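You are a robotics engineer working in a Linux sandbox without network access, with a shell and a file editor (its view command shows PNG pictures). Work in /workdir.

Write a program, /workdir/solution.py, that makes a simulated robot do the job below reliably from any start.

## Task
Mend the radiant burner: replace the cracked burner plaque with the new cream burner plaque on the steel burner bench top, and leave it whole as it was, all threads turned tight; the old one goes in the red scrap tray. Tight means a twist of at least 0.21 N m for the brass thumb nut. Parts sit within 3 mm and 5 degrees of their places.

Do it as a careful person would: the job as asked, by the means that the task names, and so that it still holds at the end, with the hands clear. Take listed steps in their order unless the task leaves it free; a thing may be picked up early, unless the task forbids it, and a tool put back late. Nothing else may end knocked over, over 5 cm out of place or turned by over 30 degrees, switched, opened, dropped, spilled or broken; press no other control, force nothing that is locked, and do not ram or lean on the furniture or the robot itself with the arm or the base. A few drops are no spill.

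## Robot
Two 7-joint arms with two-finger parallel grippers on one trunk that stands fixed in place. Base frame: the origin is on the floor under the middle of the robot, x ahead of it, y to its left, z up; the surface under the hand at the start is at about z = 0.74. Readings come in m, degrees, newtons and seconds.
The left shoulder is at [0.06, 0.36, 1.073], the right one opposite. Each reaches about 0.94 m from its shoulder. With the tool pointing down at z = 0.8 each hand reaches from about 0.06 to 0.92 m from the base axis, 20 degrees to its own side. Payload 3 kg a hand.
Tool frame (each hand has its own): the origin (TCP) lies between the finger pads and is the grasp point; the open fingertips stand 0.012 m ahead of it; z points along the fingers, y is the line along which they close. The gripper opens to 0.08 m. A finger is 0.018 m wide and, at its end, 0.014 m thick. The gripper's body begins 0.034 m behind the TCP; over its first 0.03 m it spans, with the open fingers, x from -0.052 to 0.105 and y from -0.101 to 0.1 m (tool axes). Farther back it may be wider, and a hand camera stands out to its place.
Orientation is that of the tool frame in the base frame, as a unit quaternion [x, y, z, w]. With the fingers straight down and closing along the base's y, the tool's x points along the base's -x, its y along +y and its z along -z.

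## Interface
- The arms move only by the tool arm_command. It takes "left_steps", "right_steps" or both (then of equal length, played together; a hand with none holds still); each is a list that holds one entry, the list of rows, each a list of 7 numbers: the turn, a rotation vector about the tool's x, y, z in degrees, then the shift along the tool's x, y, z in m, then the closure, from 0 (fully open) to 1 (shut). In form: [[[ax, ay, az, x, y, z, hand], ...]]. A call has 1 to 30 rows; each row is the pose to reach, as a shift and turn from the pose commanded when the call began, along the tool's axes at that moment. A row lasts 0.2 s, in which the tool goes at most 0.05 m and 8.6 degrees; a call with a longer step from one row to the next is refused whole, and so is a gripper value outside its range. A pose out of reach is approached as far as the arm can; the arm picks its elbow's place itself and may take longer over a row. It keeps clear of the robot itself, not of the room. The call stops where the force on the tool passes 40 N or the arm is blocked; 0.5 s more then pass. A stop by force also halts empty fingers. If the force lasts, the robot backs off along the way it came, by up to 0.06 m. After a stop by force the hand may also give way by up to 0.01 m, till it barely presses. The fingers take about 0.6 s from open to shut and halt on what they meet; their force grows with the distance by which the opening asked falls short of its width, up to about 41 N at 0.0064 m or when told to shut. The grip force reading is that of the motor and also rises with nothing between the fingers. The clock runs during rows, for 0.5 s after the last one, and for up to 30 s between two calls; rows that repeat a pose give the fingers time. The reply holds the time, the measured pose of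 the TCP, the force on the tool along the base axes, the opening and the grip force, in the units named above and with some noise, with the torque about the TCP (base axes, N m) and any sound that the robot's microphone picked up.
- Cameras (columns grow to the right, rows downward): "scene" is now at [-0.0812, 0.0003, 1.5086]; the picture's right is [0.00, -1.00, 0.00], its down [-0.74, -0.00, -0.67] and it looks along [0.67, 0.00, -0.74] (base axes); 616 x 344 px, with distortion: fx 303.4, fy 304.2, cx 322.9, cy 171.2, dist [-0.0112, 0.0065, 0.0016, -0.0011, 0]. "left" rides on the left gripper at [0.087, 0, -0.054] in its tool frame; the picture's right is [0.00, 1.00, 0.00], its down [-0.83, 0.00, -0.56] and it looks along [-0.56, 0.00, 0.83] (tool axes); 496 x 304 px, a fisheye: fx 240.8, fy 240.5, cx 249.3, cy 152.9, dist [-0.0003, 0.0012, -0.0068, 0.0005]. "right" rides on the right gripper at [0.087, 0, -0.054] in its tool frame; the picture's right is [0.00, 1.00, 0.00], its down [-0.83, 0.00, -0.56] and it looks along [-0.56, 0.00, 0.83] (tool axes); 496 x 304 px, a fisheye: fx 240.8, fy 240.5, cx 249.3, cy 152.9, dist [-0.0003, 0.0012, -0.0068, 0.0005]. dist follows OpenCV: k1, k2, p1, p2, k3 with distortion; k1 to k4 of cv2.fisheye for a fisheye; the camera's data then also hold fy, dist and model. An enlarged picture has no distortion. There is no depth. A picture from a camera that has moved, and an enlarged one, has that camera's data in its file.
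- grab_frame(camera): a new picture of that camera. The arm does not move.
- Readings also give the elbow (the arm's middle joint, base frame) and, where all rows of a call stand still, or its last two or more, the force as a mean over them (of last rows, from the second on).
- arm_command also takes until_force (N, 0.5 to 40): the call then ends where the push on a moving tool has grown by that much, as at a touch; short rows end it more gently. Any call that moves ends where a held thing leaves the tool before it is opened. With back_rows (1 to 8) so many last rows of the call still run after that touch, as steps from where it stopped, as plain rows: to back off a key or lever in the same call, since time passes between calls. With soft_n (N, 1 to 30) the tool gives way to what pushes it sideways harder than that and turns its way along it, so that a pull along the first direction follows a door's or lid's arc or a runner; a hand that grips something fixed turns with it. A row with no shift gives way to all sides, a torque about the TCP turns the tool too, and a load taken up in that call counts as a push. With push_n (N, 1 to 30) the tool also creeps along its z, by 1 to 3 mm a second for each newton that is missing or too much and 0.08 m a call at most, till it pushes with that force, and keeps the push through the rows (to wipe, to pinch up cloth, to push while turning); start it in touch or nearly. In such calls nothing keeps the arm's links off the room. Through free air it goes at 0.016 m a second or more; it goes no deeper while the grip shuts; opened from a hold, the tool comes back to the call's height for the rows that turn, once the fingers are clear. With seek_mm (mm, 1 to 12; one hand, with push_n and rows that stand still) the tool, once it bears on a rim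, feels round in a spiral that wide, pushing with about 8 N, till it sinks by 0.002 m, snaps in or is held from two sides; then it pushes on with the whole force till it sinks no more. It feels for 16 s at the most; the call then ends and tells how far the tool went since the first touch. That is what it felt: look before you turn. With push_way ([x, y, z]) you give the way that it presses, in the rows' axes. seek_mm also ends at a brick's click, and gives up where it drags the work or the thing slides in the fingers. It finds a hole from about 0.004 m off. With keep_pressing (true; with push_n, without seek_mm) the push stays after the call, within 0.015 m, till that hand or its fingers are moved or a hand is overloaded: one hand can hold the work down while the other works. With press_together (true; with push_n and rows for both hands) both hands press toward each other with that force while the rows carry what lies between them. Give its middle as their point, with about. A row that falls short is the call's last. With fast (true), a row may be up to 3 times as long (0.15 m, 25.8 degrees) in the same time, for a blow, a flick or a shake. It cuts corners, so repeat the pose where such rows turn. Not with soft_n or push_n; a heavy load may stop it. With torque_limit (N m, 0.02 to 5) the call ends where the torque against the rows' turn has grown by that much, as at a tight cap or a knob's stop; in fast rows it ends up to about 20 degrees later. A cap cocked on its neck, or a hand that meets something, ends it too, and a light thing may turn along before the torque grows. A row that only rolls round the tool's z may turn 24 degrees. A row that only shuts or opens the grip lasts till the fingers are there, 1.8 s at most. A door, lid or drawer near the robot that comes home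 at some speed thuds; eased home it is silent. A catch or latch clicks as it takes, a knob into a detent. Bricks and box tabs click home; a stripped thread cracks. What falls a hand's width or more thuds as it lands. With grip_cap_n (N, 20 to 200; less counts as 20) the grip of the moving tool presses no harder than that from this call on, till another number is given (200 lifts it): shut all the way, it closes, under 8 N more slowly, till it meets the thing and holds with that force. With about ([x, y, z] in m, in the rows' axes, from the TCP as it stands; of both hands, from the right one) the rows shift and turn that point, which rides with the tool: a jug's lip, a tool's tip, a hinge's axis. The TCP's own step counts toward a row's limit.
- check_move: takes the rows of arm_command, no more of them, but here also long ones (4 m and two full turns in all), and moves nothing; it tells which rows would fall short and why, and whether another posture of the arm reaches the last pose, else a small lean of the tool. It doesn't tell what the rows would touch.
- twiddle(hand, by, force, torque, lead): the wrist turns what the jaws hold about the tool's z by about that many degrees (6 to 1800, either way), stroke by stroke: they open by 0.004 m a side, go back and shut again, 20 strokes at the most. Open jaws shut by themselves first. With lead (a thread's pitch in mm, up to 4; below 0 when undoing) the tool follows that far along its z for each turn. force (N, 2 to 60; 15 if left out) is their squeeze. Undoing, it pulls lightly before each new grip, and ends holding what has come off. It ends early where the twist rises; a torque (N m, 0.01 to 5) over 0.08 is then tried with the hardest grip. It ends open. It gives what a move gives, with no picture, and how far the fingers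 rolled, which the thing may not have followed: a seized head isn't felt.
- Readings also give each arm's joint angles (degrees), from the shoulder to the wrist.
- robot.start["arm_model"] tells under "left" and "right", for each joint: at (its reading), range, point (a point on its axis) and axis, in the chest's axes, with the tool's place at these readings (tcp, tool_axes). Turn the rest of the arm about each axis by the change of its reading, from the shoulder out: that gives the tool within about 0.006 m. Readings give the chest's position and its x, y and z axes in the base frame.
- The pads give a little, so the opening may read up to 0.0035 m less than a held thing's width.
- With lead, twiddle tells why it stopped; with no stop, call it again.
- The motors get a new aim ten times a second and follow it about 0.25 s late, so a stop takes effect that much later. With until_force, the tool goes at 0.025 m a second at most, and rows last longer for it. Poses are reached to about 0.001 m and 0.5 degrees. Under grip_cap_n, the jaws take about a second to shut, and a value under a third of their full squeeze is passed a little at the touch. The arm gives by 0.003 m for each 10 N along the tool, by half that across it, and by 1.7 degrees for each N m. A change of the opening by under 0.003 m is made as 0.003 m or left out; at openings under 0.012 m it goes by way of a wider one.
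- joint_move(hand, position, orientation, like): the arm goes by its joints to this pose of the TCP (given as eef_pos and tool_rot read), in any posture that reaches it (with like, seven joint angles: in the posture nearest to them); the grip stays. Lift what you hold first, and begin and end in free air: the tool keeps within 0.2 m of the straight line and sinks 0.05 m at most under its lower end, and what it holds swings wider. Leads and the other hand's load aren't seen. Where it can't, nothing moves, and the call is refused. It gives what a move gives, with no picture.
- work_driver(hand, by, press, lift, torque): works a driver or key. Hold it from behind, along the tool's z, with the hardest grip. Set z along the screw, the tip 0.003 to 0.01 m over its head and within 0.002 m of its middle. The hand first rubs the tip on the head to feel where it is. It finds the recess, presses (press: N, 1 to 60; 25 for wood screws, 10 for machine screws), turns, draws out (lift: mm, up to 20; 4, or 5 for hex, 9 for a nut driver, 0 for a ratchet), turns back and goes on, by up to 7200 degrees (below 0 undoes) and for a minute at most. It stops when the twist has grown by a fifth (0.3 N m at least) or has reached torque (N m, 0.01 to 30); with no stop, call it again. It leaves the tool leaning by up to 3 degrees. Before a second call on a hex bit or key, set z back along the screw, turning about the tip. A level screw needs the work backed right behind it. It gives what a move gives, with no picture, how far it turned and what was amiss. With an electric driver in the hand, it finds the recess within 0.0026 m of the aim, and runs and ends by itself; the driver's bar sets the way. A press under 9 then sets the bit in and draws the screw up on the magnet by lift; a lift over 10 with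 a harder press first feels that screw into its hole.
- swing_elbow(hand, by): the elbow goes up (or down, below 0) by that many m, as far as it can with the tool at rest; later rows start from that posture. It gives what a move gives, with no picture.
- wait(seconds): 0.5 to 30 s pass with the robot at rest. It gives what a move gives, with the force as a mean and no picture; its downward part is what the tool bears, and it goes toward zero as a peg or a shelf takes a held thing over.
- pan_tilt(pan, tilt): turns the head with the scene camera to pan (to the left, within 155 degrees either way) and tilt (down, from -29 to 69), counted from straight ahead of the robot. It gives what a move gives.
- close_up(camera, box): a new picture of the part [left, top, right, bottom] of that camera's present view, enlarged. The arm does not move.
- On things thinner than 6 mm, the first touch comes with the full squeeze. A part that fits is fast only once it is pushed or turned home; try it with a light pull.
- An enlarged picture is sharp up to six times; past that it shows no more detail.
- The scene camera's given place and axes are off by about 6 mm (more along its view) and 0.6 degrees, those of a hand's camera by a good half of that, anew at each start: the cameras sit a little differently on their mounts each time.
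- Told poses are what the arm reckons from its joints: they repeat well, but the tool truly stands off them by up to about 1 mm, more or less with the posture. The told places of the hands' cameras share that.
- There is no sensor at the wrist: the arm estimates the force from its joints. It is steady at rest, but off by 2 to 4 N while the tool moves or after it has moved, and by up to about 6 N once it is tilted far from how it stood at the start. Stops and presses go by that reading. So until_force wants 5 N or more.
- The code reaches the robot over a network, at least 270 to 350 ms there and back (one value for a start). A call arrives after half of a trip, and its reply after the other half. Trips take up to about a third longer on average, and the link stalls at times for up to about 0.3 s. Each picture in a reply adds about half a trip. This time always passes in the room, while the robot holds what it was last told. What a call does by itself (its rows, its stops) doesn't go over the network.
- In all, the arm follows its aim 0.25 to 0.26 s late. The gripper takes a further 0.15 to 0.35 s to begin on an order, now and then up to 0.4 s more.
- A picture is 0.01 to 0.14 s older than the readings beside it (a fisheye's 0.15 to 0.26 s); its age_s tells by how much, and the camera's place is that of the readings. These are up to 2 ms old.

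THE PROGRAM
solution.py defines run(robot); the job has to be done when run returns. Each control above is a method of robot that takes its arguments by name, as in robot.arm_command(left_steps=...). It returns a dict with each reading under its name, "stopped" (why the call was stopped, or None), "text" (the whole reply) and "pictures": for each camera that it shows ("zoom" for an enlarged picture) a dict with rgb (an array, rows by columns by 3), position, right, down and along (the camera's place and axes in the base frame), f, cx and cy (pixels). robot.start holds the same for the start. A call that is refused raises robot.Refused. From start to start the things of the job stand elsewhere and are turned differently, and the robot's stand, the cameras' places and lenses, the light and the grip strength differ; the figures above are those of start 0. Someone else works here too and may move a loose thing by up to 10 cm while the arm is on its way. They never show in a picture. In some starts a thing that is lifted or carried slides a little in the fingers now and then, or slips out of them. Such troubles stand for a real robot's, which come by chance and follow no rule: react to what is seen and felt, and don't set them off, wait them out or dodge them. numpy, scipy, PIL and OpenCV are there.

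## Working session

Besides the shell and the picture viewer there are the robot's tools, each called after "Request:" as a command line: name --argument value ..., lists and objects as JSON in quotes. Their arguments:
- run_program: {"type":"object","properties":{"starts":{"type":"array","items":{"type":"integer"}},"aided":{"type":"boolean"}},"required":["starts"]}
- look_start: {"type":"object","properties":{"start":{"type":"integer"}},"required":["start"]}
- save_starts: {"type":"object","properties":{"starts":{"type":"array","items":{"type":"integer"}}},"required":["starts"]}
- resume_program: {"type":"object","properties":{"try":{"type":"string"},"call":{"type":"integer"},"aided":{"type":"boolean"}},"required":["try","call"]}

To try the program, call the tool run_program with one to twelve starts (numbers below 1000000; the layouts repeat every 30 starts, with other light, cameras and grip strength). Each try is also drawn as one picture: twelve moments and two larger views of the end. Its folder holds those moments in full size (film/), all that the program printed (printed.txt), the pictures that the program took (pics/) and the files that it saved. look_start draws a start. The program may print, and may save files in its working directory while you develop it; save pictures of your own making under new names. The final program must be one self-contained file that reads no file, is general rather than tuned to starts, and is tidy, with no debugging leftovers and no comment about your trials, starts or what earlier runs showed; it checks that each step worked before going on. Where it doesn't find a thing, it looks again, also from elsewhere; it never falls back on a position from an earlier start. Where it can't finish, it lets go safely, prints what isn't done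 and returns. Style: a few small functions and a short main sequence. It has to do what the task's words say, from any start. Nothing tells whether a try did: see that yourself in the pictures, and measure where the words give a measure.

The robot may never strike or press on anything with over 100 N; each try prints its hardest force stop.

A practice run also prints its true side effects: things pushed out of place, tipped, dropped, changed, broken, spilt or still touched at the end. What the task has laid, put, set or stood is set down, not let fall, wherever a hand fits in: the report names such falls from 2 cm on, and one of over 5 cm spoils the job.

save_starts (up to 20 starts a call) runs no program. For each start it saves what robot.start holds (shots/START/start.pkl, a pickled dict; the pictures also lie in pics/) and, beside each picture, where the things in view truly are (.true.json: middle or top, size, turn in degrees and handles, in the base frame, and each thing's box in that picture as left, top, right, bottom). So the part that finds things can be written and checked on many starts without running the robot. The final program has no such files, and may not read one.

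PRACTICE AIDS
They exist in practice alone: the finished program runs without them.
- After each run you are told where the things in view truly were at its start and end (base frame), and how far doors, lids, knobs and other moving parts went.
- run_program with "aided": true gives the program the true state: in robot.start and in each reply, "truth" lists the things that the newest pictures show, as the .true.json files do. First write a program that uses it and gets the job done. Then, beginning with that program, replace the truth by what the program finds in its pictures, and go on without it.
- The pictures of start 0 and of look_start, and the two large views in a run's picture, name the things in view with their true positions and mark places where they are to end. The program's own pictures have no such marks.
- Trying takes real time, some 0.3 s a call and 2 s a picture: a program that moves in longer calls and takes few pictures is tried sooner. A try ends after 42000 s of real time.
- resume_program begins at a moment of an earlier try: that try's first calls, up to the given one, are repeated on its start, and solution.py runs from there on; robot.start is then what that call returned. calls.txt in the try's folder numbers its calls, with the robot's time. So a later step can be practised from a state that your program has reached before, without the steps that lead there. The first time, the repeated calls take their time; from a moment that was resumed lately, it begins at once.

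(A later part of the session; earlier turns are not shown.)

```bash
cd /workdir && cat src/d_hand.py && cat dev.py ladder.py exp4.py resume.py
```

```text
# ---------------------------------------------------------------- moving

OPEN, SHUT = 80, 0
BACK = pose(-25 * Z)
GRIPPER = np.vstack([
    solid([(-30, 30, -101, 101, -120, -39), (-30, 30, -60, 60, -39, -34), (-52, -30, -45, 45, -120, -45),
           (30, 98, -20, 20, -68, -47), (30, 112, -20, 20, -110, -68)], 8),
    solid([(-70, 50, -55, 55, -300, -95)], 25)])
FINGER = solid([(-9, 9, 0, 15, 6, 12), (-9, 9, 0, 20, -10, 6), (-9, 9, 0, 27, -34, -10)], 6)


def gripper(opening):
    """Points that fill the gripper, in the tool's axes."""
    finger = FINGER + opening / 2 * Y
    return np.vstack([GRIPPER, finger, finger * [1, -1, 1]])


class Hand:
    """One arm with its gripper and camera."""

    def __init__(self, robot, side, sign):
        self.robot, self.side, self.sign = robot, side, sign
        self.shoulder = np.array([60, 360 * sign])
        self.home = pose([440, 500 * sign, 1000]) @ DOWN
        self.opening, self.held, self.grip = OPEN, None, None
        self.read(robot.start)
        self.lens = robot.start['pictures'][side]
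        self.camera, self.mount = inv(self.at) @ camera_pose(self.lens), np.eye(4)
        self.grey = bench_colour(self.lens)

    def read(self, reply):
        turn = Rotation.from_quat(reply[self.side + '_tool_rot']).as_rotvec(degrees=True)
        self.at = pose(1000 * np.array(reply[self.side + '_eef_pos']), turn)
        self.width = 1000 * reply[self.side + '_width']
        self.joints = reply[self.side + '_joint angles']

    def cramped(self):
        """Tells whether the elbow has wandered aside, which would soon bring a joint to its end."""
        return abs(self.joints[2]) > 35

    def straighten(self):
        """Brings the elbow back up. The hand has to be empty and at home."""
        turn = Rotation.from_matrix(self.home[:3, :3]).as_quat()
        self.read(self.robot.joint_move(hand=self.side, position=(where(self.home) / 1000).tolist(),
                                        orientation=turn.tolist(), like=[-20, -20, 0, 150, 0, 50, -20]))

    def heading(self, points):
        return np.degrees(np.arctan2(points[..., 1] - self.shoulder[1], points[..., 0] - self.shoulder[0]))

    def yaw(self, poses):
        """The tool's turn about the vertical, counted the way the wrist can reach it."""
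        yaw = np.degrees(np.arctan2(-poses[..., 1, 0] - poses[..., 0, 1], poses[..., 1, 1] - poses[..., 0, 0]))
        middle = self.heading(where(poses)) - 45 * self.sign
        return middle + (yaw - middle + 180) % 360 - 180

    def strain(self, poses):
        """How awkward these tool poses are for the arm; infinite beyond its range."""
        reach = length((where(poses) - 207 * poses[..., :3, 2])[..., :2] - self.shoulder)
        twist = self.yaw(poses) - self.heading(where(poses))
        lean = np.degrees(np.arccos(np.clip(-poses[..., 2, 2], -1, 1)))
        cost = (reach / 600) ** 6 + (300 / reach) ** 4 + abs(twist) / 90 + lean / 5
        return np.where((reach < 800) & (abs(twist + 45 * self.sign) < 155) & (lean < 56), cost, np.inf)

    def sweep(self, start, end, step, bow=0):
        """Poses from start to end, bowed towards the robot by that much."""
        roll = (self.yaw(start) - self.yaw(end)) * Z
        move = inv(start) @ end @ pose(turn=-roll)
        shift, swing = where(move), turn_of(move)
        count = max((length(shift) + 2 * bow) / step, (length(swing) + length(roll)) / 7.5)
        t = np.linspace(0, 1, 2 + int(count))[:, None]
        return pose(-bow * np.sin(np.pi * t) * X) @ start @ pose(t * shift, t * swing) @ pose(turn=t * roll)

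    def rows(self, moves):
        closure = np.full(len(moves), 1 - self.opening / OPEN)
        return {self.side + '_steps': [np.c_[turn_of(moves), where(moves) / 1000, closure].tolist()]}

    def send(self, moves, **options):
        """Plays poses given in the tool's axes. Tells whether they were played to the end."""
        reply = self.robot.arm_command(**self.rows(moves), **options)
        self.read(reply)
        if self.held:
            self.held.at = self.at @ inv(self.grip.tool)
            if self.width < 0.6 * self.grip.width or 'held thing left' in str(reply['stopped']):
                thing, self.held = self.held, None
                thing.fallen = True
                raise Mishap(f'the {thing.name} slipped out of the fingers')
        return not reply['stopped']

    def reaches(self, *targets):
        ends = [self.at, *targets]
        legs = [self.sweep(start, end, 10) for start, end in zip(ends, targets)]
        path = np.vstack([leg[np.linspace(0, len(leg) - 1, 7).astype(int)[1:]] for leg in legs])
        return 'every row is in reach' in self.robot.check_move(**self.rows(inv(self.at) @ path))['text']

    def follow(self, path, **options):
        path = np.vstack([path[1:], path[-1:]])
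        return all(self.send(inv(self.at) @ some, **options) for some in np.array_split(path, len(path) // 21 + 1))

    def go(self, target, step=25):
        if not self.follow(self.sweep(self.at, target, step)) or length(where(self.at) - where(target)) > 8:
            raise Mishap(f'the {self.side} arm did not get where it should')

    def feel(self, target, step=3, force=7):
        """Goes towards a pose till the tool touches something. Returns how far it stays short of it."""
        way = where(target) - where(self.at)
        self.follow(self.sweep(self.at, target, step), until_force=force)
        return (where(target) - where(self.at)) @ way / (length(way) + 1e-9)

    def settle(self, target):
        """Works off what the arm's friction has left of the way to a pose in free air."""
        for _ in range(4):
            error = inv(self.at) @ target
            if length(where(error)) < 0.25 and length(turn_of(error)) < 0.12:
                break
            self.send(pose([0.6 * where(error)] * 2, 0.6 * turn_of(error)))

    def jaws(self, opening):
        self.opening = opening
        if opening > SHUT:
            self.held = None
        self.send(spun(Z, 0, 0))

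    def screw(self, by, step=BRISK, **options):
        """Rolls the wrist, following the thread while the jaws are shut."""
        turns = np.outer(np.linspace(0, by, int(np.ceil(abs(by) / step)) + 1), Z)
        return self.send(pose(turns * PITCH / 360 * (self.opening == SHUT), turns), **options)

    def view(self, point, radius):
        """An enlarged picture of what lies round a point."""
        p = place(inv(self.at @ self.camera @ self.mount), point[None])[0]
        off_axis = np.arctan2(length(p[:2]), p[2]) * p[:2] / length(p[:2])
        middle = [self.lens['cx'], self.lens['cy']] + self.lens['f'] * off_axis
        half = self.lens['f'] * np.arctan(radius / length(p))
        size = np.array(self.lens['rgb'].shape[1::-1])
        box = np.r_[np.clip(middle - half, 0, size - 40), np.clip(middle + half, 40, size)].astype(int)
        reply = self.robot.close_up(camera=self.side, box=box.tolist())
        return View(reply['pictures']['zoom'], self.grey, self.mount)




# ======== development wrapper
import builtins, pickle, time, traceback, os
class D: n=0; q={}; reply=None; truth={}; robot=None; clock=0; save=True; t0=time.time()
def print(*a):
    with open('log.txt','a') as f: builtins.print('%6.1f'%D.clock,*a,file=f)
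def r1(x,k=1): return str(np.round(np.array(x,float),k).tolist()).replace(' ','')
def yaw_of(at): return np.degrees(np.arctan2(at[1,0],at[0,0]))
def short(t):
    import re
    t=re.sub(r' \((left|right) hand\)','',t)
    for a,b in (('the force on the tool changed by as much as','TOUCH'),('stopped in row','stop r'),('the ',''),('tool ','')): t=t.replace(a,b)
    return t[:t.index('TOUCH')+5] if 'TOUCH' in t and '/' not in t else t[:200]
class Spy:
    def __init__(s,robot): s.r=robot; s.start=robot.start; s.Refused=robot.Refused
    def __getattr__(s,k):
        def f(**kw):
            try: r=getattr(s.r,k)(**kw)
            except s.Refused as e: print('REFUSED',k,e); raise
            D.clock=r.get('clock',D.clock); D.reply=r
            if r.get('truth'): D.truth=r['truth']
            o={a:b for a,b in kw.items() if 'steps' not in a}
            extra=[l for l in r['text'].split('\n') if not l.startswith(('chest','head','left_','right_','clock','left joints','right joints','stops so'))]
            if k=='arm_command':
                side='left' if 'left_steps' in kw else 'right'
                with open('moves.txt','a') as g: builtins.print('%6.1f'%D.clock,side[0],len(kw[side+'_steps'][0]),o,r1(1000*np.array(r[side+'_eef_pos'])),r[side+'_tool_rot'],r[side+'_width'],r[side+'_contact_force'],r[side+'_wrist_torque'],r1(r[side+'_joint angles'],0),extra,file=g)
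                if extra: print('   |',side[0],' '.join('%s=%s'%(a[:5],b) for a,b in o.items() if a!='push_way'),r1(1000*np.array(r[side+'_eef_pos'])),'F',r1(r[side+'_contact_force'],0),'Tz',r[side+'_wrist_torque'][2],short(' / '.join(extra)))
            if k=='joint_move': print('   JM',kw['hand'][0],r1(D.q.get(kw['hand'],0),0),'->',r1(r[kw['hand']+'_joint angles'],0),short(' / '.join(extra)))
            D.q={h:r[h+'_joint angles'] for h in ('left','right')} if 'left_joint angles' in r else D.q
            if k=='check_move' and 'every row is in reach' not in r['text']: print('   check:',r['text'][:200].replace('\n',' '))
            return r
        return f
_View=View.__init__
def vinit(s,picture,grey,mount=np.eye(4)):
    _View(s,picture,grey,mount); s.raw=(picture,grey,mount)
View.__init__=vinit
_search=search
KEY={'thumb nut':'nut','frame':'frame','cracked plaque':'cracked','new plaque':'cream','scrap tray':'tray','burner':'frame','stud':'body'}
def true_of(thing,at):
    out=[]
    for t in D.truth or []:
        if KEY.get(thing.name,'??') in t['name']:
            c=1000*np.array(t.get('centre',t.get('top')),float); R=pose(turn=t['yaw']*Z)[:3,:3]
            if thing.name=='stud': out+=[(c+R@[36+x,0,38.5],t) for x in (162,-162)]
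            else: out.append((c-at[:3,:3]@{'thumb nut':[0,0,-3],'frame':[0,0,15.5],'scrap tray':[0,0,4],'burner':[0,0,73.5]}.get(thing.name,[0,0,0]),t))
    return min(out,key=lambda o:length(o[0]-where(at))) if out else (None,None)
def search(thing,views,seeds,play,blur=2):
    import sys; t0=time.time(); at,s=_search(thing,views,seeds,play,blur); who=sys._getframe(1).f_code.co_name
    if who=='<genexpr>' or who=='best': return at,s
    return report(thing,views,at,s,who,t0)
_measure=measure
def measure(thing,views,guess,slack):
    t0=time.time(); at,s=_measure(thing,views,guess,slack); return report(thing,views,at,s,'inspect',t0)
def report(thing,views,at,s,who,t0):
    D.n+=1
    msg='none'
    if at is not None:
        c,t=true_of(thing,at)
        msg='%s yaw %.1f tilt %.1f'%(r1(where(at)),yaw_of(at),np.degrees(np.arccos(np.clip(at[2,2],-1,1))))
        if t: msg+=' | err %s yaw %s tilt %s'%(r1(where(at)-c),t['yaw'],t.get('tilt'))
    print('  S%03d'%D.n,who,thing.name,'%.2f'%s,msg,'%.0fs'%(time.time()-t0))
    if D.save: pickle.dump(dict(name=thing.name,who=who,views=[v.raw for v in views],at=at,s=s,was=thing.at,truth=D.truth,things=[(t.name,t.at) for t in D.job.things]),open('s%03d.pkl'%D.n,'wb'))
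    return at,s
def wrap(cls,name,after):
    f=getattr(cls,name)
    def g(s,*a,**k):
        r=f(s,*a,**k); after(s,r,*a,**k); return r
    setattr(cls,name,g)
wrap(Bench,'__init__',lambda s,r,*a:setattr(D,'job',s))
wrap(Bench,'calibrate',lambda s,r,h,n:print('CAL',h.side,r,r1(where(h.mount),2),r1(turn_of(h.mount),2)))
wrap(Bench,'plan',lambda s,p,t,*a:print('PLAN',t.name,p and ('%.1f %s take %s yaw %.0f lean %.0f put %s yaw %.0f lean %.0f'%(p.cost,p.hand.side,*[v for q in (p.take@p.grip.tool,p.goal@p.grip.tool) for v in (r1(where(q),0),p.hand.yaw(q),np.degrees(np.arccos(np.clip(-q[2,2],-1,1))))]))))
wrap(Bench,'drag',lambda s,r,t:print('DRAG',t.name,r1(where(t.at))))
wrap(Bench,'pick_up',lambda s,r,h,t,g:print('PICKED',t.name,'w %.1f'%h.width))
wrap(Bench,'put_down',lambda s,r,h,goal:print('PUT',r,r1(where(h.held.at)-where(goal))))
for _n in ('unscrew','park','scrap','fit','run_down','snug','tighten'): wrap(Job,_n,lambda s,r,t,*a,_n=_n:print('STEP',_n,t.name,r,'real %.0f'%(time.time()-D.t0)))
_run=run
def run(robot):
    try: _run(Spy(robot))
    except Exception: print(traceback.format_exc())
    builtins.print(''.join(l for l in open('log.txt') if any(k in l for k in ('Trying','Stopped','mended','Error')))[-45:])


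def yaw_true(robot,hand,nut):
    robot.grab_frame(camera=hand.side)
    return min((t for t in D.truth if 'nut' in t['name']),key=lambda t:abs(1000*t['centre'][1]-nut.at[1,3]))['yaw']
def ladder(robot,job,hand,nut,by,step,limits,until=None):
    row=['@%.0f'%yaw_true(robot,hand,nut)]
    for lim in limits:
        y0=hand.yaw(hand.at); hand.jaws(SHUT); ff=D.reply[hand.side+'_finger_force']; free=hand.screw(by,step,torque_limit=lim); turn=hand.yaw(hand.at)-y0
        hand.jaws(38); hand.screw(hand.yaw(hand.at)-y0)
        row.append('%.2f:%s/%.0f/%.0f'%(lim,'FREE' if free else 'stop',turn,yaw_true(robot,hand,nut)))
        if free==until: break
    return ' '.join(row)+' ff %.0f'%ff
def undo_test(robot,job,nut):
    job.locate(nut); hand=job.straddle(nut,0)
    print('LADDER undo',ladder(robot,job,hand,nut,-20,2,[0.2,0.25,0.3,0.35,0.4,0.45,0.5,0.6],until=True)); return hand
def turn_with(robot,hand,nut,cap,by,step=3):
    a=yaw_true(robot,hand,nut); y0=hand.yaw(hand.at); hand.opening=SHUT; hand.send(spun(Z,0,0,0,0,0),grip_cap_n=cap); hand.screw(by,step)
    hand.jaws(38); hand.screw(hand.yaw(hand.at)-y0); b=yaw_true(robot,hand,nut)
    return (b-a+180)%360-180,b
def gauge(robot,job,nut,sign,tag,caps=(20,25,30,35,40,200),by=24,stop=12):
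    job.locate(nut); hand=job.straddle(nut,0); row=[]
    for cap in caps:
        d,b=turn_with(robot,hand,nut,cap,sign*by); row.append('%d:%+.0f@%.0f'%(cap,d,b))
        if abs(d)>stop: break
    hand.send(spun(Z,0,0),grip_cap_n=200); job.leave(hand,nut); print('LADDER',tag,'nut',job.nuts.index(nut)+1,*row)
def _run(robot):
    job=restore(robot,'/workdir/runs/029_start124/s080.pkl',0); a,b=job.nuts
    gauge(robot,job,b,-1,'undo'); gauge(robot,job,a,-1,'undo')
    job.make_room()


# ======== practice only: goes on from a saved state
def restore(robot, path, first, moved=None):
    d=pickle.load(open(path,'rb'))
    pics={}
    for c in ('scene','left','right'):
        r=robot.grab_frame(camera=c); pics.update(r['pictures'])
    robot.start=dict(robot.wait(seconds=0.5)); robot.start['pictures']=pics
    job=Job(robot)
    SH={'thumb nut':NUT,'frame':FRAME,'cracked plaque':PLAQUE._replace(tints=[DARK,PERFORATED]),'scrap tray':TRAY,'stud':STUD,'burner':BURNER,'leaflet':LEAFLET}
    job.things=[Thing(n,SH.get(n,PLAQUE),at) for n,at in d['things']]
    g=lambda n:[t for t in job.things if t.name==n]
    job.burner=g('burner')[0]; job.frame=g('frame')[0]; job.nuts=g('thumb nut'); job.studs=g('stud'); job.old=g('cracked plaque')[0]; job.new=g('new plaque')[0]; job.tray=g('scrap tray')[0]
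    job.pocket=-94; job.loose=[job.tray,job.new,job.frame,*job.nuts]
    for l in open(os.path.dirname(path)+'/log.txt'):
        w=l.split()
        if 'CAL' in w:
            for h in job.hands:
                if h.side==w[2]: h.mount=pose(eval(w[4]),eval(w[5]))
    for f in sorted(__import__('glob').glob(os.path.dirname(path)+'/s0[0-2]*.pkl')):
        for pic,grey,mount in pickle.load(open(f,'rb'))['views']:
            for h in job.hands:
                if abs(mount-h.mount).max()<0.02: h.grey=grey
    return job
```

```bash
cd /workdir && cat src/a_geo.py src/b_parts.py
```

```text
"""Mends the radiant burner: nuts off, frame off, plaques exchanged, frame on, nuts tight.

Things are found by fitting edge models of them to the pictures. Lengths are in millimetres,
angles in degrees, and a pose is a 4x4 transform in the base frame.
"""
from collections import namedtuple
from contextlib import suppress
from itertools import cycle, product

import cv2
import numpy as np
from numpy.linalg import inv
from scipy.optimize import least_squares
from scipy.spatial.transform import Rotation

BENCH = 740  # the height of its top
NEAREST = 420  # nothing is set down nearer to the robot, where the bench ends
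STUDS, POCKETS = (162, -162), (94, 0, -94)  # along the burner, from its middle
PLAQUE_SEAT, FRAME_SEAT, STUD_TIP, NUT_TIGHT, NUT_LOOSE = 49, 58, 77, 74, 80  # over the bench
NUT_WIDTH, PITCH = 27, 1
STROKE, BRISK, SLOW = 168, 24, 2  # the wrist's turn in one go, and in one row
TWIST = 0.4  # N m; the 0.21 of a tight nut, and what the wrist's own friction may add to the reading
MOST_TWIST = 0.65  # N m; spares the threads if the fingers should not slip first

X, Y, Z = np.eye(3)
RANDOM = np.random.default_rng(0)


class Mishap(Exception):
    """A step went wrong and may be tried again."""


class Unfinished(Exception):
    """The job cannot be carried on."""


# ---------------------------------------------------------------- poses

def pose(at=(0, 0, 0), turn=(0, 0, 0)):
    """Poses from positions and rotation vectors; either may be an array of them."""
    at, turn = np.broadcast_arrays(np.array(at, float), np.array(turn, float))
    poses = np.zeros(at.shape[:-1] + (4, 4))
    turns = Rotation.from_rotvec(np.radians(turn).reshape(-1, 3)).as_matrix()
    poses[..., :3, :3] = turns.reshape(at.shape + (3,))
    poses[..., :3, 3] = at
    poses[..., 3, 3] = 1
    return poses


def spun(axis, *angles):
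    return pose(turn=np.outer(angles, axis))


def compass(count):
    """Level unit vectors, evenly spread."""
    return spun(Z, *np.arange(count) * 360 / count)[:, :3, 0]


def where(poses):
    return poses[..., :3, 3]


def turn_of(poses):
    return Rotation.from_matrix(poses[..., :3, :3]).as_rotvec(degrees=True)


def yaw_of(at):
    return np.degrees(np.arctan2(at[1, 0], at[0, 0]))


def levelled(at):
    return pose(where(at), yaw_of(at) * Z)


def place(poses, points):
    return points @ np.swapaxes(poses[..., :3, :3], -1, -2) + where(poses)[..., None, :]


def length(vectors):
    return np.linalg.norm(vectors, axis=-1)


def raised(poses, by):
    return pose(np.multiply.outer(by, Z)) @ poses


def nudged(poses, steps):
    """Poses shifted along the base axes and turned about their own, by steps of six numbers."""
    return pose(steps[..., :3]) @ poses @ pose(turn=steps[..., 3:])


def scatter(at, spread, count):
    return nudged(at, RANDOM.uniform(-1, 1, (count, 6)) * spread)


# ---------------------------------------------------------------- what the things look like
# An edge sample is a row of: point, tangent, the normals of the two faces that meet there, and its kind.
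# A silhouette shows only where the surface turns away; a telltale sets a thing apart from its look-alikes.

PLAIN, SILHOUETTE, TELLTALE = range(3)


def line(a, b, face, other, kind=PLAIN):
    run = np.subtract(b, a)
    count = max(2, round(length(run) / 4))
    return [[*(a + run * (k + 0.5) / count), *run / length(run), *face, *other, kind] for k in range(count)]


def block(half, at=(0, 0, 0), kind=PLAIN):
    return [row for u, v, w in ((X, Y, Z), (Y, Z, X), (Z, X, Y)) for f in (v, -v) for g in (w, -w)
            for row in line((f + g - u) * half + at, (f + g + u) * half + at, f, g, kind)]


def outline(corners, face):
    return [row for a, b in zip(corners, corners[1:] + corners[:1]) for row in line(a, b, face, face)]


def circle(at, radius, count, up=1, side=1):
    return [[*(at + radius * out), *np.cross(Z, out), *up * Z, *(side * out + (1 - side) * up * Z), PLAIN]
            for out in compass(count)]


def flanks(radius, heights):
    outs = compass(48)
    return [[*(radius * outs[k] + z * Z), *Z, *outs[k - 1], *outs[k + 1], SILHOUETTE]
            for k in range(0, 48, 2) for z in heights]


def openings(z, up):
    """The windows and stud holes in one face of the frame."""
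    windows = [outline([(a, -21, z), (b, -21, z), (b, 21, z), (a, 21, z)], up * Z)
               for a, b in ((-146, -52), (-42, 42), (52, 146))]
    return sum(windows + [circle([x, 0, z], 4.1, 12, up, up > 0) for x in STUDS], [])


def solid(boxes, step):
    """Points that fill boxes given as (x0, x1, y0, y1, z0, z1)."""
    grids = (np.meshgrid(*(np.linspace(a, b, int(abs(b - a) / step) + 2) for a, b in np.reshape(box, (3, 2))))
             for box in boxes)
    return np.vstack([np.reshape(grid, (3, -1)).T for grid in grids])


Grip = namedtuple('Grip', 'tool width cost')
DOWN = pose(turn=180 * Y)


def grips_round(half_x, half_z, width, offsets, axes=np.eye(4)):
    """Grips that close along y on a box, from all round it, with the TCP at (x, z) offsets from its surface."""
    grips = []
    for tool in spun(Y, *range(0, 360, 10)) @ DOWN:
        surface = 1 / max(abs(tool[0, 2]) / half_x, abs(tool[2, 2]) / half_z)
        grips += [Grip(axes @ tool @ pose([x, 0, z - surface]), width, 3 * rank) for rank, (x, z) in enumerate(offsets)]
    return grips


# A shape has: edge samples; points that fill it; its tints (weights on the log colour and its grain, and the least
# value) and the points that show them; the least support of a true fit; the turns that leave it alike, and those
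# that leave it nearly so; its grips; and the attitudes to set it down in, best first, each a step towards upright.
Shape = namedtuple('Shape', 'edges body tints marks sure twins sides grips rests',
                   defaults=((), [[0, 0, 0]], 0.28, None, spun(X, 0), (), ()))
BRASS, RED, CREAM = ((0, 1, -1, 0), 0.3), ((1, -1, 0, 0), 0.4), ((-2, 5, -2, 0), -0.1)
DARK, PERFORATED = ((2, -5, 2, 0), -0.05), ((0, 0, 0, 1), 0.01)

NUT = Shape(
    edges=circle(6 * Z, 13.4, 40) + circle(6 * Z, 3.9, 12, side=0) + circle(-6.2 * Z, 13.5, 32, -1)
    + flanks(13.7, (-4, 0, 4)) + circle(-12.2 * Z, 7.6, 28, -1, 0.4) + circle(-12.2 * Z, 3.5, 12, -1, 0),
    body=solid([(-13, 13, -8, 8, -6, 6), (-8, 8, -13, 13, -6, 6), (-7, 7, -7, 7, -12, -6)], 3),
    tints=[BRASS], sure=0.33, twins=spun(Z, *range(0, 360, 15)), sides=spun(X, 0, 180),
    grips=grips_round(14, 6, NUT_WIDTH, [(0, 3), (0, -1), (5, 1), (-5, 1)]),
    rests=[spun(Y, 0), spun(Y, 10, -10), spun(Y, 100, -100)])
PLAQUE = Shape(
    edges=block([43.5, 26.6, 8.7]),
    body=solid([(-44, 44, -27, 27, -9, 9)], 3),
    tints=[CREAM], marks=[[-20, 0, 0], [20, 0, 0]], twins=pose(turn=[0 * Z, 180 * Z, 180 * X, 180 * Y]),
    grips=grips_round(44, 9, 53.5, [(0, -3), (22, -3), (-22, -3)])
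    + grips_round(44, 27, 18, [(0, 6)], pose(turn=90 * X)),
    rests=[spun(Y, 0), spun(Y, 15, -15), spun(Y, 90, -90)])
CRACKED_PLAQUE = PLAQUE._replace(tints=[DARK, PERFORATED])
FRAME = Shape(
    edges=block([177.7, 29.7, 1.8], 2 * Z) + block([49.7, 5.7, 4.7], 26 * Z, TELLTALE)
    + openings(4, 1) + openings(0, -1),
    body=solid([(-178, 178, -30, 30, 0, 4), (-50, 50, -6, 6, 4, 31)], 3),
    twins=spun(Z, 0, 180),
    grips=[Grip(pose(26 * Z) @ DOWN, 12, 0)]
    + [Grip(pose([0, -27, 2], -90 * X) @ roll, 4, 9) for roll in spun(Z, 0, 180)],
    rests=[spun(X, 0), spun(X, -50), spun(X, -60)])
STUD = Shape(
    edges=circle(0 * Z, 2.4, 16, side=0) + flanks(2.95, range(-12, -1)),
    body=solid([(-3, 3, -3, 3, -30, 0)], 3),
    sure=0.17)
BURNER = Shape(
    edges=outline([(-180, -38, 0), (180, -38, 0), (180, -38, 36), (-180, -38, 36)], -Y)
    + circle([162, 0, 80], 14, 20) + circle([-162, 0, 80], 14, 20)
    + outline([(-46, -38, 6), (46, -38, 6), (46, -38, 26), (-46, -38, 26)], -Y),
    body=solid([(-180, 180, -38, 38, 0, 36), (-180, -140, -35, 35, 36, 47), (140, 180, -35, 35, 36, 47),
                (-140, 140, -35, -29, 36, 47), (-140, 140, 29, 35, 36, 47), (-241, -180, -18, 18, 0, 38),
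                (-255, -241, -5, 5, 0, 25)], 3),
    tints=[BRASS], marks=[[x, 0, NUT_TIGHT] for x in STUDS])
TRAY = Shape(
    edges=outline([(74.5, 47, 32), (65, 57, 32), (-65, 57, 32), (-74.5, 47, 32),
                   (-74.5, -47, 32), (-65, -57, 32), (65, -57, 32), (74.5, -47, 32)], Z),
    body=solid([(-74, 74, -57, 57, 0, 4), (-74, 74, 54, 57, 0, 32), (-74, 74, -57, -54, 0, 32),
                (71, 74, -57, 57, 0, 32), (-74, -71, -57, 57, 0, 32)], 3),
    tints=[RED], marks=[[-62, 0, 20], [62, 0, 20]])
LEAFLET = Shape(
    edges=outline([(-210, 0, 0), (210, 0, 0), (210, 135, 265), (-210, 135, 265)], Z),
    body=np.vstack(place(pose([0, 135, 265], [27 * X, -27 * X]), solid([(-210, 210, -1, 1, -297, 0)], 3))))


class Thing:
    def __init__(self, name, shape, at=None):
        self.name, self.shape, self.at, self.fallen = name, shape, at, False
        self.edges = np.array(shape.edges)
        self.radius = length(self.edges[:, :3]).max()
        # The turn about each of its axes that moves its edges by about a millimetre.
        self.degrees = np.array([57 / length(np.cross(self.edges[:, :3], axis)).mean() for axis in (X, Y, Z)])

    def play(self, across, up, tilt):
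        """Six limits of movement, from how far its edges may move in each way."""
        return np.r_[across, across, up, self.degrees * [tilt, tilt, across]]

    def tilt(self):
        return np.degrees(np.arccos(np.clip((self.at @ self.shape.twins)[:, 2, 2].max(), -1, 1)))

    def twin(self, at):
        """Of the poses that look like this one, the one that is turned least from its own."""
        return min(at @ self.shape.twins, key=lambda twin: length(turn_of(inv(self.at) @ twin)))

    def on_bench(self):
        return place(self.at, self.edges[:, :3])[:, 2].min() < BENCH + 35
```

```bash
cd /workdir && cat src/e_bench.py; cat exp3.py; ls runs | tail -12; grep -h LADDER runs/03[5-7]*/log.txt
```

```text
# ---------------------------------------------------------------- finding and carrying

Plan = namedtuple('Plan', 'cost hand grip take goal')


class Bench:
    """The hands, the things they know of, and how to find and move them."""

    def __init__(self, robot):
        self.robot, self.things, self.loose, self.burner, self.mishaps = robot, [], [], None, 0
        self.hands = [Hand(robot, 'right', -1), Hand(robot, 'left', 1)]

    def relief(self, margin, without=None):
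        return Relief([thing for thing in self.things if thing is not without], margin)

    def nearest_hand(self, point):
        return min(self.hands, key=lambda hand: length(point[:2] - hand.shoulder))

    def cross(self, hand, target, opening):
        """Up, across at the least height that clears everything, and down."""
        relief, points = self.relief(16, hand.held), gripper(OPEN)
        if hand.held:
            points = np.vstack([points, place(inv(hand.grip.tool), hand.held.edges[:, :3])])
        routes = {bow: hand.sweep(hand.at, target, 25, bow) for bow in (0, 80, 160)}
        for route in routes.values():
            route[:, 2, 3] = route[:, 2, 3].max()
            route[:, 2, 3] += max(0, relief.rise(route, points).max() + 18)
        route = routes[min(routes, key=lambda bow: routes[bow][0, 2, 3] + bow / 4)]
        clear = route[0, 2, 3] < hand.at[2, 3] + 3 or hand.follow(hand.sweep(hand.at, route[0], 25))
        hand.opening = opening
        clear = clear and hand.follow(route)
        if not clear or route[0, 2, 3] > target[2, 3] + 3 and not hand.follow(hand.sweep(hand.at, target, 25)):
            raise Mishap(f'something is in the way of the {hand.side} arm')

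    def make_room(self, working=None):
        """Sends home every empty hand but the working one, and that too if its arm is cramped."""
        for hand in self.hands:
            if not hand.held and (hand is not working or hand.cramped()):
                if length(where(hand.at) - where(hand.home)) > 10:
                    self.cross(hand, hand.home, OPEN)
                if abs(hand.joints[2]) > 10:
                    hand.straighten()

    def travel(self, hand, target, opening):
        self.make_room(hand)
        self.cross(hand, target, opening)

    def let_go(self):
        """Lowers whatever the jaws hold till it rests, and draws the hands back from it."""
        for hand in self.hands:
            if hand.opening == SHUT and hand.width > 2:
                hand.held = None
                hand.feel(raised(hand.at, BENCH + 12 - hand.at[2, 3]))
                hand.jaws(min(hand.width + 10, OPEN))
            if hand.at[2, 3] < BENCH + 120:
                hand.feel(hand.at @ BACK, force=15)

    def overview(self, pan=0):
        """A picture of the bench from the head, with the hands out of the way."""
        self.make_room()
        self.robot.pan_tilt(pan=pan, tilt=49)
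        height, width = self.robot.start['pictures']['scene']['rgb'].shape[:2]
        box = [(width - height) // 2, 0, (width + height) // 2, height]
        picture = self.robot.close_up(camera='scene', box=box)['pictures']['zoom']
        return View(picture, bench_colour(picture))

    def look(self, hand, point, radius, twist, aside=0):
        """A picture of what lies round a point, with the wrist at that twist and the hand that far aside."""
        away = max(140, 1.7 * radius)
        tool = pose(point + aside, (hand.heading(point) + twist) * Z) @ DOWN
        tool = tool @ pose(away * np.array([0.47, 0, -0.88]) - where(hand.camera))
        out = tool[:2, 3] - hand.shoulder
        tool[:2, 3] = hand.shoulder + out * np.clip(length(out), 300, 760) / length(out)
        self.travel(hand, raised(tool, max(0, self.relief(16).rise(tool[None], gripper(OPEN))[0] + 18)), OPEN)
        return hand.view(point, radius)

    def inspect(self, thing, guess, slack, hand=None):
        """Measures a thing from two sides. Tells whether it is about where it was guessed to be."""
        hand = hand or self.nearest_hand(where(guess))
        twist = RANDOM.uniform(-1, 1) * min(25 + 15 * self.mishaps, 60)
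        views = [self.look(hand, where(guess), thing.radius + slack + 5, twist + side) for side in (-45, 45)]
        at, support = measure(thing, views, guess, slack)
        if support > thing.shape.sure:
            thing.at = at
        return support > thing.shape.sure

    def guesses(self, thing):
        """Poses that a lost thing may have, from ever farther round its last place."""
        last, relief = thing.at, self.relief(0, thing)
        middle = np.r_[where(last)[:2], BENCH + 20]

        def seeds(centre, spread, tumble, count=300000):
            spin = yaw_of(last) + 180 * RANDOM.uniform(-1, 1, count) ** 3
            tips = tumble * RANDOM.uniform(-1, 1, (count, 3)) * RANDOM.choice([[180, 18, 0], [18, 180, 0]], count)
            poses = scatter(pose(centre), [spread, spread, 0, 0, 0, 0], count) @ spun(Z, *spin) @ pose(turn=tips)
            poses = relief.lay(poses, RANDOM.permutation(thing.edges)[:80, :3])
            return poses[poses[:, 2, 3] < BENCH + 120]

        def near(centre, twists):
            views = [self.look(self.nearest_hand(centre), centre, 160, twist) for twist in twists]
            for view in views:
                view.blank(other for other in self.things if other is not thing and other.shape is thing.shape)
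            fits = [search(thing, views, seeds(centre, 150, tumble), thing.play(2, 2, 2), 3) for tumble in (0, 1)]
            return sorted(fits, key=lambda fit: -fit[1])

        yield from near(middle, (-45, 45))
        yield from near(middle, (-105, 105))
        view = self.overview()
        view.blank(other for other in self.things if other is not thing)
        for tumble in (0, 1):
            at, support = search(thing, [view], seeds(middle, 400, tumble), thing.play(3, 0, 2), 3)
            if support:
                yield from near(where(at), (-45, 45))
        for step in 200 * compass(6):
            yield from near(middle + step, (-45, 45))

    def find(self, thing):
        """Measures a thing at its last place, or else wherever it turns up. Tells whether it was seen."""
        guesses = (guess for guess, support in self.guesses(thing) if support > 0.4 * thing.shape.sure)
        return self.inspect(thing, thing.at, 15) or any(self.inspect(thing, guess, 8) for guess in guesses)

    def locate(self, thing):
        if not (self.find(thing) or self.find(thing)):
            raise Unfinished(f'the {thing.name} is nowhere to be seen')

    def calibrate(self, hand, nut):
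        """Works out how a hand's camera sits on its mount, from views all round a seated nut."""
        height, sights = nut.at[2, 3], []

        def misses(x):
            mount, errors = pose(3 * x[:3], 0.3 * x[3:6]), [x[:6]]
            for told, seen in sights:
                p = place(inv(told @ mount), np.array([[*x[6:], height]]))[0]
                errors += [(p * length(seen) / length(p) - seen) / 0.2, [(length(p) - length(seen)) / 1.5]]
            return np.concatenate(errors)

        for k, twist in enumerate(np.linspace(-105, 105, 9)):
            aside = 35 * compass(18)[7 * k % 18] + k % 2 * 30 * Z
            view = self.look(hand, where(nut.at), 45 if len(sights) < 2 else 25, twist, aside)
            at, support = search(nut, [view], scatter(nut.at, nut.play(28, 6, 0), 20000), nut.play(1.5, 1.5, 0))
            if support > nut.shape.sure:
                sights.append((view.told, where(inv(view.camera) @ at)))
                fit = least_squares(misses, np.r_[np.zeros(6), where(at)[:2]], loss='soft_l1', f_scale=2)
                hand.mount, nut.at = pose(3 * fit.x[:3], 0.3 * fit.x[3:6]), pose([*fit.x[6:], height])
        return len(sights) >= 6 and np.median(abs(fit.fun)) < 2

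    def plan(self, thing, goals, near):
        """The easiest way to take a thing to any of the goal poses, or None. After mishaps it tries other ways."""
        relief, plans = self.relief(2, thing), []

        def easiest(hand, grip, poses, cost):
            whim = RANDOM.uniform(0, 0.1 + 2 * max(self.mishaps - 1, 0), len(poses))
            cost = cost + hand.strain(poses @ grip.tool) + whim
            order = [k for k in np.argsort(cost)[:100] if cost[k] < np.inf]
            rise = relief.rise(poses[order] @ grip.tool, gripper(grip.width + 10)) if order else []
            return next(((cost[k], poses[k]) for k, needed in zip(order, rise) if needed < 0.5), (np.inf, None))

        for hand in self.hands:
            for grip in thing.shape.grips:
                taking, take = easiest(hand, grip, thing.at @ thing.shape.twins, grip.cost)
                if take is not None:
                    turning = abs(hand.yaw(goals @ grip.tool) - hand.yaw(take @ grip.tool)) / 60
                    putting, goal = easiest(hand, grip, goals, turning + length(where(goals) - near) / 40)
                    plans += [] if goal is None else [Plan(taking + putting, hand, grip, take, goal)]
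        for plan in sorted(plans, key=lambda plan: plan.cost)[:20]:
            self.make_room(plan.hand)
            take, put = plan.take @ plan.grip.tool, plan.goal @ plan.grip.tool
            if plan.hand.reaches(raised(take, 50), take, raised(take, 50), raised(put, 50), put):
                return plan
        return None

    def plan_rest(self, thing, near):
        """A way to set a thing down on free bench near a point, as nearly upright as can be."""
        for other in self.loose:
            if other is not thing and other.on_bench():
                self.find(other)
        x, y = np.mgrid[-400:401:20, -320:-60:20].reshape(2, -1)
        spots = self.burner.at @ pose(np.c_[x, y, 0 * x])
        spots, relief = spots[where(spots)[:, 0] > NEAREST], self.relief(32, thing)
        for rank, rests in enumerate(thing.shape.rests):
            lying = (spun(Z, *range(0, 360, 15))[:, None] @ rests).reshape(-1, 4, 4)
            lying = raised(lying, -place(lying, thing.edges[:, :3])[..., 2].min(1))
            goals = (spots[:, None] @ lying).reshape(-1, 4, 4)
            goals = goals[relief.rise(goals, thing.edges[::2, :3]) < 0.5]
            plan = self.plan(thing, RANDOM.permutation(goals)[:60] if rank else goals, near)
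            if plan:
                return plan
        self.drag(thing)
        raise Mishap(f'there was no way to take hold of the {thing.name}')

    def drag(self, thing):
        """Presses the shut fingertips on a thing that is hemmed in, and slides it towards the open."""
        relief = self.relief(2, thing)
        crowd = blurred(relief.top, 35)
        body = place(thing.at, thing.shape.body)
        top = body[body[:, 2] > body[:, 2].max() - 4].mean(0)
        core = (body - where(thing.at)) * [0.6, 0.6, 1] + where(thing.at)
        tools = (spun(Z, *range(0, 360, 15))[:, None] @ spun(Y, 0, 20, -20, 40, -40) @ DOWN).reshape(-1, 4, 4)
        tools = Relief([thing], 0).lay(pose(top) @ tools @ pose(-12 * Z), gripper(SHUT))
        slides = pose(np.linspace(0, 1, 15)[:, None] * 35 * compass(18)[:, None])
        costs = crowd[relief.cells(place(slides[:, -1], core))].mean(1)
        for slide in slides[np.argsort(costs + RANDOM.uniform(0, np.ptp(costs) / 4, len(costs)))]:
            if abs(relief.rise(slide[5:], core)).max() > 8:
                continue
            free = tools[np.maximum(*(relief.rise(end @ tools, gripper(SHUT)) for end in slide[[0, -1]])) < 0]
            strain, hand, tool = min(((hand.strain(tool), hand, tool) for hand in self.hands for tool in free),
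                                     key=lambda option: option[0], default=(np.inf, None, None))
            if strain < np.inf:
                self.travel(hand, raised(tool, 20), SHUT)
                hand.feel(raised(tool, -10), 2)
                hand.send(inv(hand.at) @ slide @ hand.at, push_n=8, push_way=(-hand.at[2, :3]).tolist())
                thing.at = slide[-1] @ thing.at
                hand.go(raised(hand.at, 25), 10)
                return

    def pick_up(self, hand, thing, grip):
        """Looks once more from close by, grips the thing and lifts it."""
        self.travel(hand, thing.at @ grip.tool @ BACK, grip.width + 10)
        view = hand.view(where(thing.at), min(thing.radius + 15, 90))
        play = thing.play(1, 1, 0.1)
        at, support = search(thing, [view], scatter(thing.at, thing.play(3, 0, 0), 500), play)
        if support < 0.6 * thing.shape.sure:
            raise Mishap(f'the {thing.name} is no longer where it was')
        at = thing.twin(better([(at, support - 0.1), refine(thing.edges, [view], thing.at, play)])[0])
        hand.go(at @ grip.tool @ BACK)
        if hand.feel(at @ grip.tool, force=8) > 3:
            raise Mishap(f'the fingers do not get round the {thing.name}')
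        hand.jaws(SHUT)
        if abs(hand.width - grip.width) > 3.5:
            raise Mishap(f'the fingers have not got the {thing.name}')
        offset = where(inv(at @ grip.tool) @ hand.at) * [1, 0, 1]
        hand.held, hand.grip = thing, grip._replace(tool=grip.tool @ pose(offset))
        if hand.feel(raised(hand.at, 22), 5, 18) > 5:
            raise Mishap(f'the {thing.name} does not come free')

    def check_hold(self, hand):
        """Measures how the held thing sits in the fingers, where it may have slid."""
        thing = hand.held
        view = hand.view(where(thing.at) + 0.3 * min(thing.radius, 100) * hand.at[:3, 0], min(thing.radius + 15, 75))
        seeds = scatter(raised(thing.at, -7), thing.play(0.5, 9, 0.5), 1000)
        at, support = search(thing, [view], seeds, thing.play(0.3, 2, 0.5))
        if support > 0.6 * thing.shape.sure:
            hand.grip = hand.grip._replace(tool=inv(thing.twin(at)) @ hand.at)

    def put_down(self, hand, goal):
        """Lowers the held thing into a pose by feel. Tells whether it got there."""
        thing = hand.held
        entry = self.relief(2, thing).rise(goal[None], thing.edges[:, :3])[0] + 5
        self.travel(hand, raised(goal @ hand.grip.tool, 42), SHUT)
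        for attempt in range(4 if entry > 7 else 1):
            self.check_hold(hand)
            target = scatter(goal, thing.play(0.8 * (attempt > 0), 0, 0), 1)[0] @ hand.grip.tool
            hand.go(raised(target, hand.at[2, 3] - target[2, 3]))
            if hand.feel(raised(target, entry)) < 1.5:
                hand.settle(raised(target, entry))
                if hand.feel(raised(target, -4), 1.3) > 6.5 and entry > 7:
                    hand.send(spun(Z, 0, 0, 0), push_n=6, seek_mm=3, push_way=(-hand.at[2, :3]).tolist())
                    hand.feel(raised(hand.at, target[2, 3] - 4 - hand.at[2, 3]), 2)
            if thing.at[2, 3] < goal[2, 3] + 2.5:
                return True
            hand.feel(raised(hand.at, target[2, 3] + 42 - hand.at[2, 3]), force=18)
        return False

    def carry(self, thing, plan):
        """Takes a thing to its goal, or back to where it lay if it will not go in."""
        hand, thing.at = plan.hand, plan.take
        self.pick_up(hand, thing, plan.grip)
        if not (self.put_down(hand, plan.goal) or self.put_down(hand, plan.take)):
            raise Mishap(f'the {thing.name} cannot be set down')
        hand.jaws(plan.grip.width + 10)
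        thing.fallen = False
        hand.go(hand.at @ BACK, 10)


def _run(robot):
    job=restore(robot,'/workdir/runs/029_start124/s080.pkl',0)
    for nut in job.nuts:
        job.locate(nut); hand=job.straddle(nut,0)
        base=robot.wait(seconds=1)[hand.side+'_wrist_torque'][2]; hand.jaws(SHUT); y0=hand.yaw(hand.at); row=[]
        for k in range(14):
            step=-(0.5+0.25*k)
            robot.arm_command(**hand.rows(pose(turn=np.outer([0.5,1,1,1],[0,0,step]))))
            r=robot.grab_frame(camera=hand.side); hand.read(D.reply if hand.side+'_eef_pos' in D.reply else robot.wait(seconds=0.5))
            t=min((t for t in D.truth if 'nut' in t['name']),key=lambda t:abs(1000*t['centre'][1]-nut.at[1,3]))
            r=robot.wait(seconds=0.5); hand.read(r)
            row.append('%.1f/%s/%.2f'%(hand.yaw(hand.at)-y0,t['yaw'],r[hand.side+'_wrist_torque'][2]))
        print('UNDO base',base,'hand turn/nut yaw/Tz',*row); hand.jaws(38); job.leave(hand,nut)
    job.make_room()
029_start128
029_start129
029_start130
029_start131
030_start124
031_start124
032_start124
033_start124
034_start124
035_start124
036_start124
037_start124
 337.3 LADDER on nut 1 20:-26@-116 20:-27@-143 20:-1@-144 25:-15@-159 25:-1@-160 30:-6@-166 30:+0@-166 35:-1@-167 35:-1@-168 40:-3@-171 200:-12@177 200:-1@176 200:-1@175
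 507.6 LADDER on nut 2 20:-18@-108 20:-2@-110 20:+0@-110 25:-8@-118 25:-11@-129 30:-1@-130 30:-1@-131 35:-13@-144 35:-1@-145 40:-1@-146 200:-17@-163 200:-1@-164 200:-1@-165
 558.2 LADDER on nut 1 200:+0@175 200:-1@174
 643.7 LADDER undo nut 2 20:+0@-165 25:+0@-165 30:+1@-164 35:+0@-164 40:+1@-163 200:+18@-145
 730.3 LADDER undo nut 1 20:+1@175 25:+0@175 30:+0@175 35:+1@176 40:+0@176 200:+1@177
1744.1 LADDER on nut 1 20:-70@134 20:-66@68 20:-70@-2 20:-70@-72 20:-69@-141
1837.8 LADDER on nut 2 20:-70@-48 20:-69@-117 20:-70@173 20:-70@103 20:-66@37
1932.3 LADDER on nut 1 20:-19@-160 20:+0@-160 20:-1@-161 20:-2@-163 20:-1@-164
2027.5 LADDER on nut 2 20:-10@27 20:+0@27 20:-1@26 20:+0@26 20:-1@25
2077.9 LADDER on nut 1 25:-4@-168 25:+0@-168
2128.1 LADDER on nut 2 25:-8@18 25:-2@16
2178.1 LADDER on nut 1 30:-1@-169 30:+0@-169
2227.7 LADDER on nut 2 30:-10@6 30:+0@6
2277.3 LADDER on nut 1 35:-1@-170 35:-1@-171
2327.0 LADDER on nut 2 35:-1@5 35:-2@3
2375.9 LADDER on nut 1 200:-15@174 200:+0@174
2424.6 LADDER on nut 2 200:-11@-7 200:-1@-8
2507.2 LADDER undo nut 2 20:+0@-8 25:+0@-8 30:+1@-7 35:+0@-7 40:+1@-6 200:+12@6
2591.1 LADDER undo nut 1 20:+0@174 25:+0@174 30:+1@175 35:+0@175 40:+1@176 200:+14@-170
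1890.4 LADDER undo nut 2 20:+16@97
1974.9 LADDER undo nut 1 20:+0@117 25:+1@118 30:+0@118 35:+1@119 40:+0@119 200:+1@120
```

```bash
cd /workdir && tail -60 runs/034_start124/log.txt | cut -c1-200; for s in 120 121 122 123 125 126 127 128 129 130 131; do grep "inspect thumb nut" runs/029_start$s/log.txt | tail -8 | awk '{printf "%s ", $7}' | sed 's/\[[^,]*,[^,]*,//g; s/\]//g'; echo; done
```

```text
1660.3   S001 inspect thumb nut 0.53 [724.3,29.5,814.1] yaw -29.0 tilt 0.0 | err [1.3,1.5,-0.9] yaw -156.0 tilt 0 3s
1718.1    | l torqu=0.4 [723.8,29.1,816.5] F [-1.0,2.0,3.0] Tz -0.07 stop r 4: torque grew by amount asked; commanded pose is now measured one
1725.0    | l torqu=0.4 [723.7,29.2,816.3] F [1.0,2.0,-0.0] Tz -0.25 stop r 4: torque grew by amount asked; commanded pose is now measured one
1740.2   S002 inspect thumb nut 0.68 [723.9,29.6,813.5] yaw -6.1 tilt 0.0 | err [0.9,0.6,-0.5] yaw 131.0 tilt 0 3s
1740.2 STEP snug thumb nut True real 1165
1740.2 LADDER b+126 b+45 b+-35 b+-113 b+166 b!142 b!131
1752.1   S003 inspect thumb nut 0.56 [726.2,353.8,814.6] yaw -31.4 tilt 0.0 | err [1.2,0.8,-0.4] yaw 22.0 tilt 0 3s
1811.0    | l torqu=0.4 [726.2,353.3,816.4] F [-0.0,0.0,1.0] Tz 0.02 stop r 5: torque grew by amount asked; commanded pose is now measured one
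1818.0    | l torqu=0.4 [726.3,353.6,816.6] F [1.0,1.0,1.0] Tz -0.01 stop r 3: torque grew by amount asked; commanded pose is now measured one
1832.1   S004 inspect thumb nut 0.62 [726.6,353.6,814.2] yaw -11.2 tilt 0.0 | err [0.6,1.6,0.2] yaw 73.0 tilt 0 3s
1832.1 STEP snug thumb nut True real 1260
1832.1 LADDER b+-58 b+-138 b+142 b+166 b+96 b!59 b!73
1846.4   S005 inspect thumb nut 0.59 [723.7,29.4,813.5] yaw -42.0 tilt 0.0 | err [0.7,1.4,-0.5] yaw 131.0 tilt 0 3s
1868.7    | l torqu=0.4 [723.2,29.3,816.6] F [0.0,-0.0,0.0] Tz 0.1 stop r 19: torque grew by amount asked; commanded pose is now measured one
1875.6    | l torqu=0.4 [723.3,29.3,816.4] F [-1.0,0.0,2.0] Tz 0.16 stop r 3: torque grew by amount asked; commanded pose is now measured one
1882.4    | l torqu=0.4 [723.4,29.3,816.4] F [1.0,-0.0,-1.0] Tz -0.02 stop r 4: torque grew by amount asked; commanded pose is now measured one
1893.8    | l torqu=0.65 [723.8,28.6,816.5] F [-0.0,1.0,-1.0] Tz 0.13 stop r 20: torque grew by amount asked; commanded pose is now measured one
1911.5 STEP tighten thumb nut True real 1344
1911.5 LADDER s!130 s!130 s!130 S!128 S+127
1920.9   S006 inspect thumb nut 0.57 [726.8,353.5,813.7] yaw 41.7 tilt 0.0 | err [0.8,1.5,-0.3] yaw 73.0 tilt 0 3s
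1952.7    | l torqu=0.4 [726.9,353.5,817.6] F [0.0,-0.0,2.0] Tz 0.02 stop r 5: torque grew by amount asked; commanded pose is now measured one
1960.2    | l torqu=0.4 [726.8,353.5,817.7] F [0.0,-0.0,0.0] Tz -0.05 stop r 6: torque grew by amount asked; commanded pose is now measured one
1967.3    | l torqu=0.4 [726.8,353.5,817.9] F [-0.0,0.0,1.0] Tz -0.14 stop r 5: torque grew by amount asked; commanded pose is now measured one
1974.8    | l torqu=0.65 [726.9,353.5,818.1] F [-0.0,-1.0,1.0] Tz 0.23 stop r 6: torque grew by amount asked; commanded pose is now measured one
1982.8    | l torqu=0.65 [727.1,353.8,818.1] F [0.0,-0.0,1.0] Tz -0.06 stop r 7: torque grew by amount asked; commanded pose is now measured one
1988.0 STEP tighten thumb nut True real 1427
1988.0 LADDER s+59 s!59 s!59 s!59 S!59 S!59
1998.0   S007 inspect thumb nut 0.60 [723.9,29.7,813.1] yaw 30.3 tilt 0.0 | err [0.9,0.7,-0.9] yaw 127.0 tilt 0 3s
2016.7    | l torqu=0.4 [723.7,29.4,815.8] F [0.0,-0.0,0.0] Tz -0.26 stop r 4: torque grew by amount asked; commanded pose is now measured one
2023.5    | l torqu=0.4 [723.8,29.4,815.8] F [0.0,-1.0,2.0] Tz -0.02 stop r 4: torque grew by amount asked; commanded pose is now measured one
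2030.4    | l torqu=0.4 [724.0,29.4,815.8] F [-0.0,-0.0,-0.0] Tz -0.27 stop r 4: torque grew by amount asked; commanded pose is now measured one
2038.0    | l torqu=0.65 [724.1,29.4,815.7] F [-0.0,-0.0,1.0] Tz 0.09 stop r 5: torque grew by amount asked; commanded pose is now measured one
2055.2 STEP tighten thumb nut True real 1500
2055.2 LADDER s!127 s!127 s!127 S!127 S+125
2064.1   S008 inspect thumb nut 0.56 [723.5,29.7,813.6] yaw 21.2 tilt 0.0 | err [0.5,0.7,-0.4] yaw 125.0 tilt 0 3s
2083.9    | l torqu=0.2 [723.0,29.9,817.2] F [1.0,-1.0,-1.0] Tz 0.29 stop r 3: torque grew by amount asked; commanded pose is now measured one
2090.4    | l torqu=0.25 [723.0,29.8,817.2] F [1.0,-1.0,1.0] Tz 0.06 stop r 3: torque grew by amount asked; commanded pose is now measured one
2097.1    | l torqu=0.3 [723.0,29.9,817.2] F [1.0,1.0,0.0] Tz 0.09 stop r 3: torque grew by amount asked; commanded pose is now measured one
2108.5 LADDER undo @125 0.20:stop/1/125 0.25:stop/1/125 0.30:stop/0/126 0.35:FREE/19/126 ff 46
2120.2   S009 inspect thumb nut 0.54 [727.0,354.1,813.7] yaw -40.7 tilt 0.0 | err [1.0,1.1,-0.3] yaw 59.0 tilt 0 3s
2145.2 LADDER undo @59 0.20:FREE/20/64 ff 46
2155.5    JM l [-8.0,-19.0,-12.0,151.0,-6.0,48.0,-17.0] -> [-20.0,-19.0,-0.0,151.0,-0.0,48.0,-20.0] 
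814.3 752.3 820.1 814.5 814.6 813.9 814.2 813.8 
none 752.6 819.8 814.7 814.7 813.8 815.1 814.3 
814.4 752.4 820.5 814.6 814.7 814.0 814.7 814.1 
815.0 751.6 820.5 814.0 814.6 814.1 814.7 813.6 
814.4 751.7 820.3 813.8 814.5 813.7 814.7 814.4 
814.5 752.4 820.3 814.6 814.6 814.2 814.2 814.0 
814.9 752.2 820.0 814.4 814.7 813.8 814.6 813.7 
815.2 752.0 820.0 814.5 814.6 813.7 813.8 814.6 
814.5 752.3 819.7 814.9 814.7 813.6 814.6 814.2 
814.8 752.4 819.9 814.5 814.6 813.6 814.3 814.1 
814.3 752.5 819.9 814.7 814.7 814.1 814.6 813.9 
```

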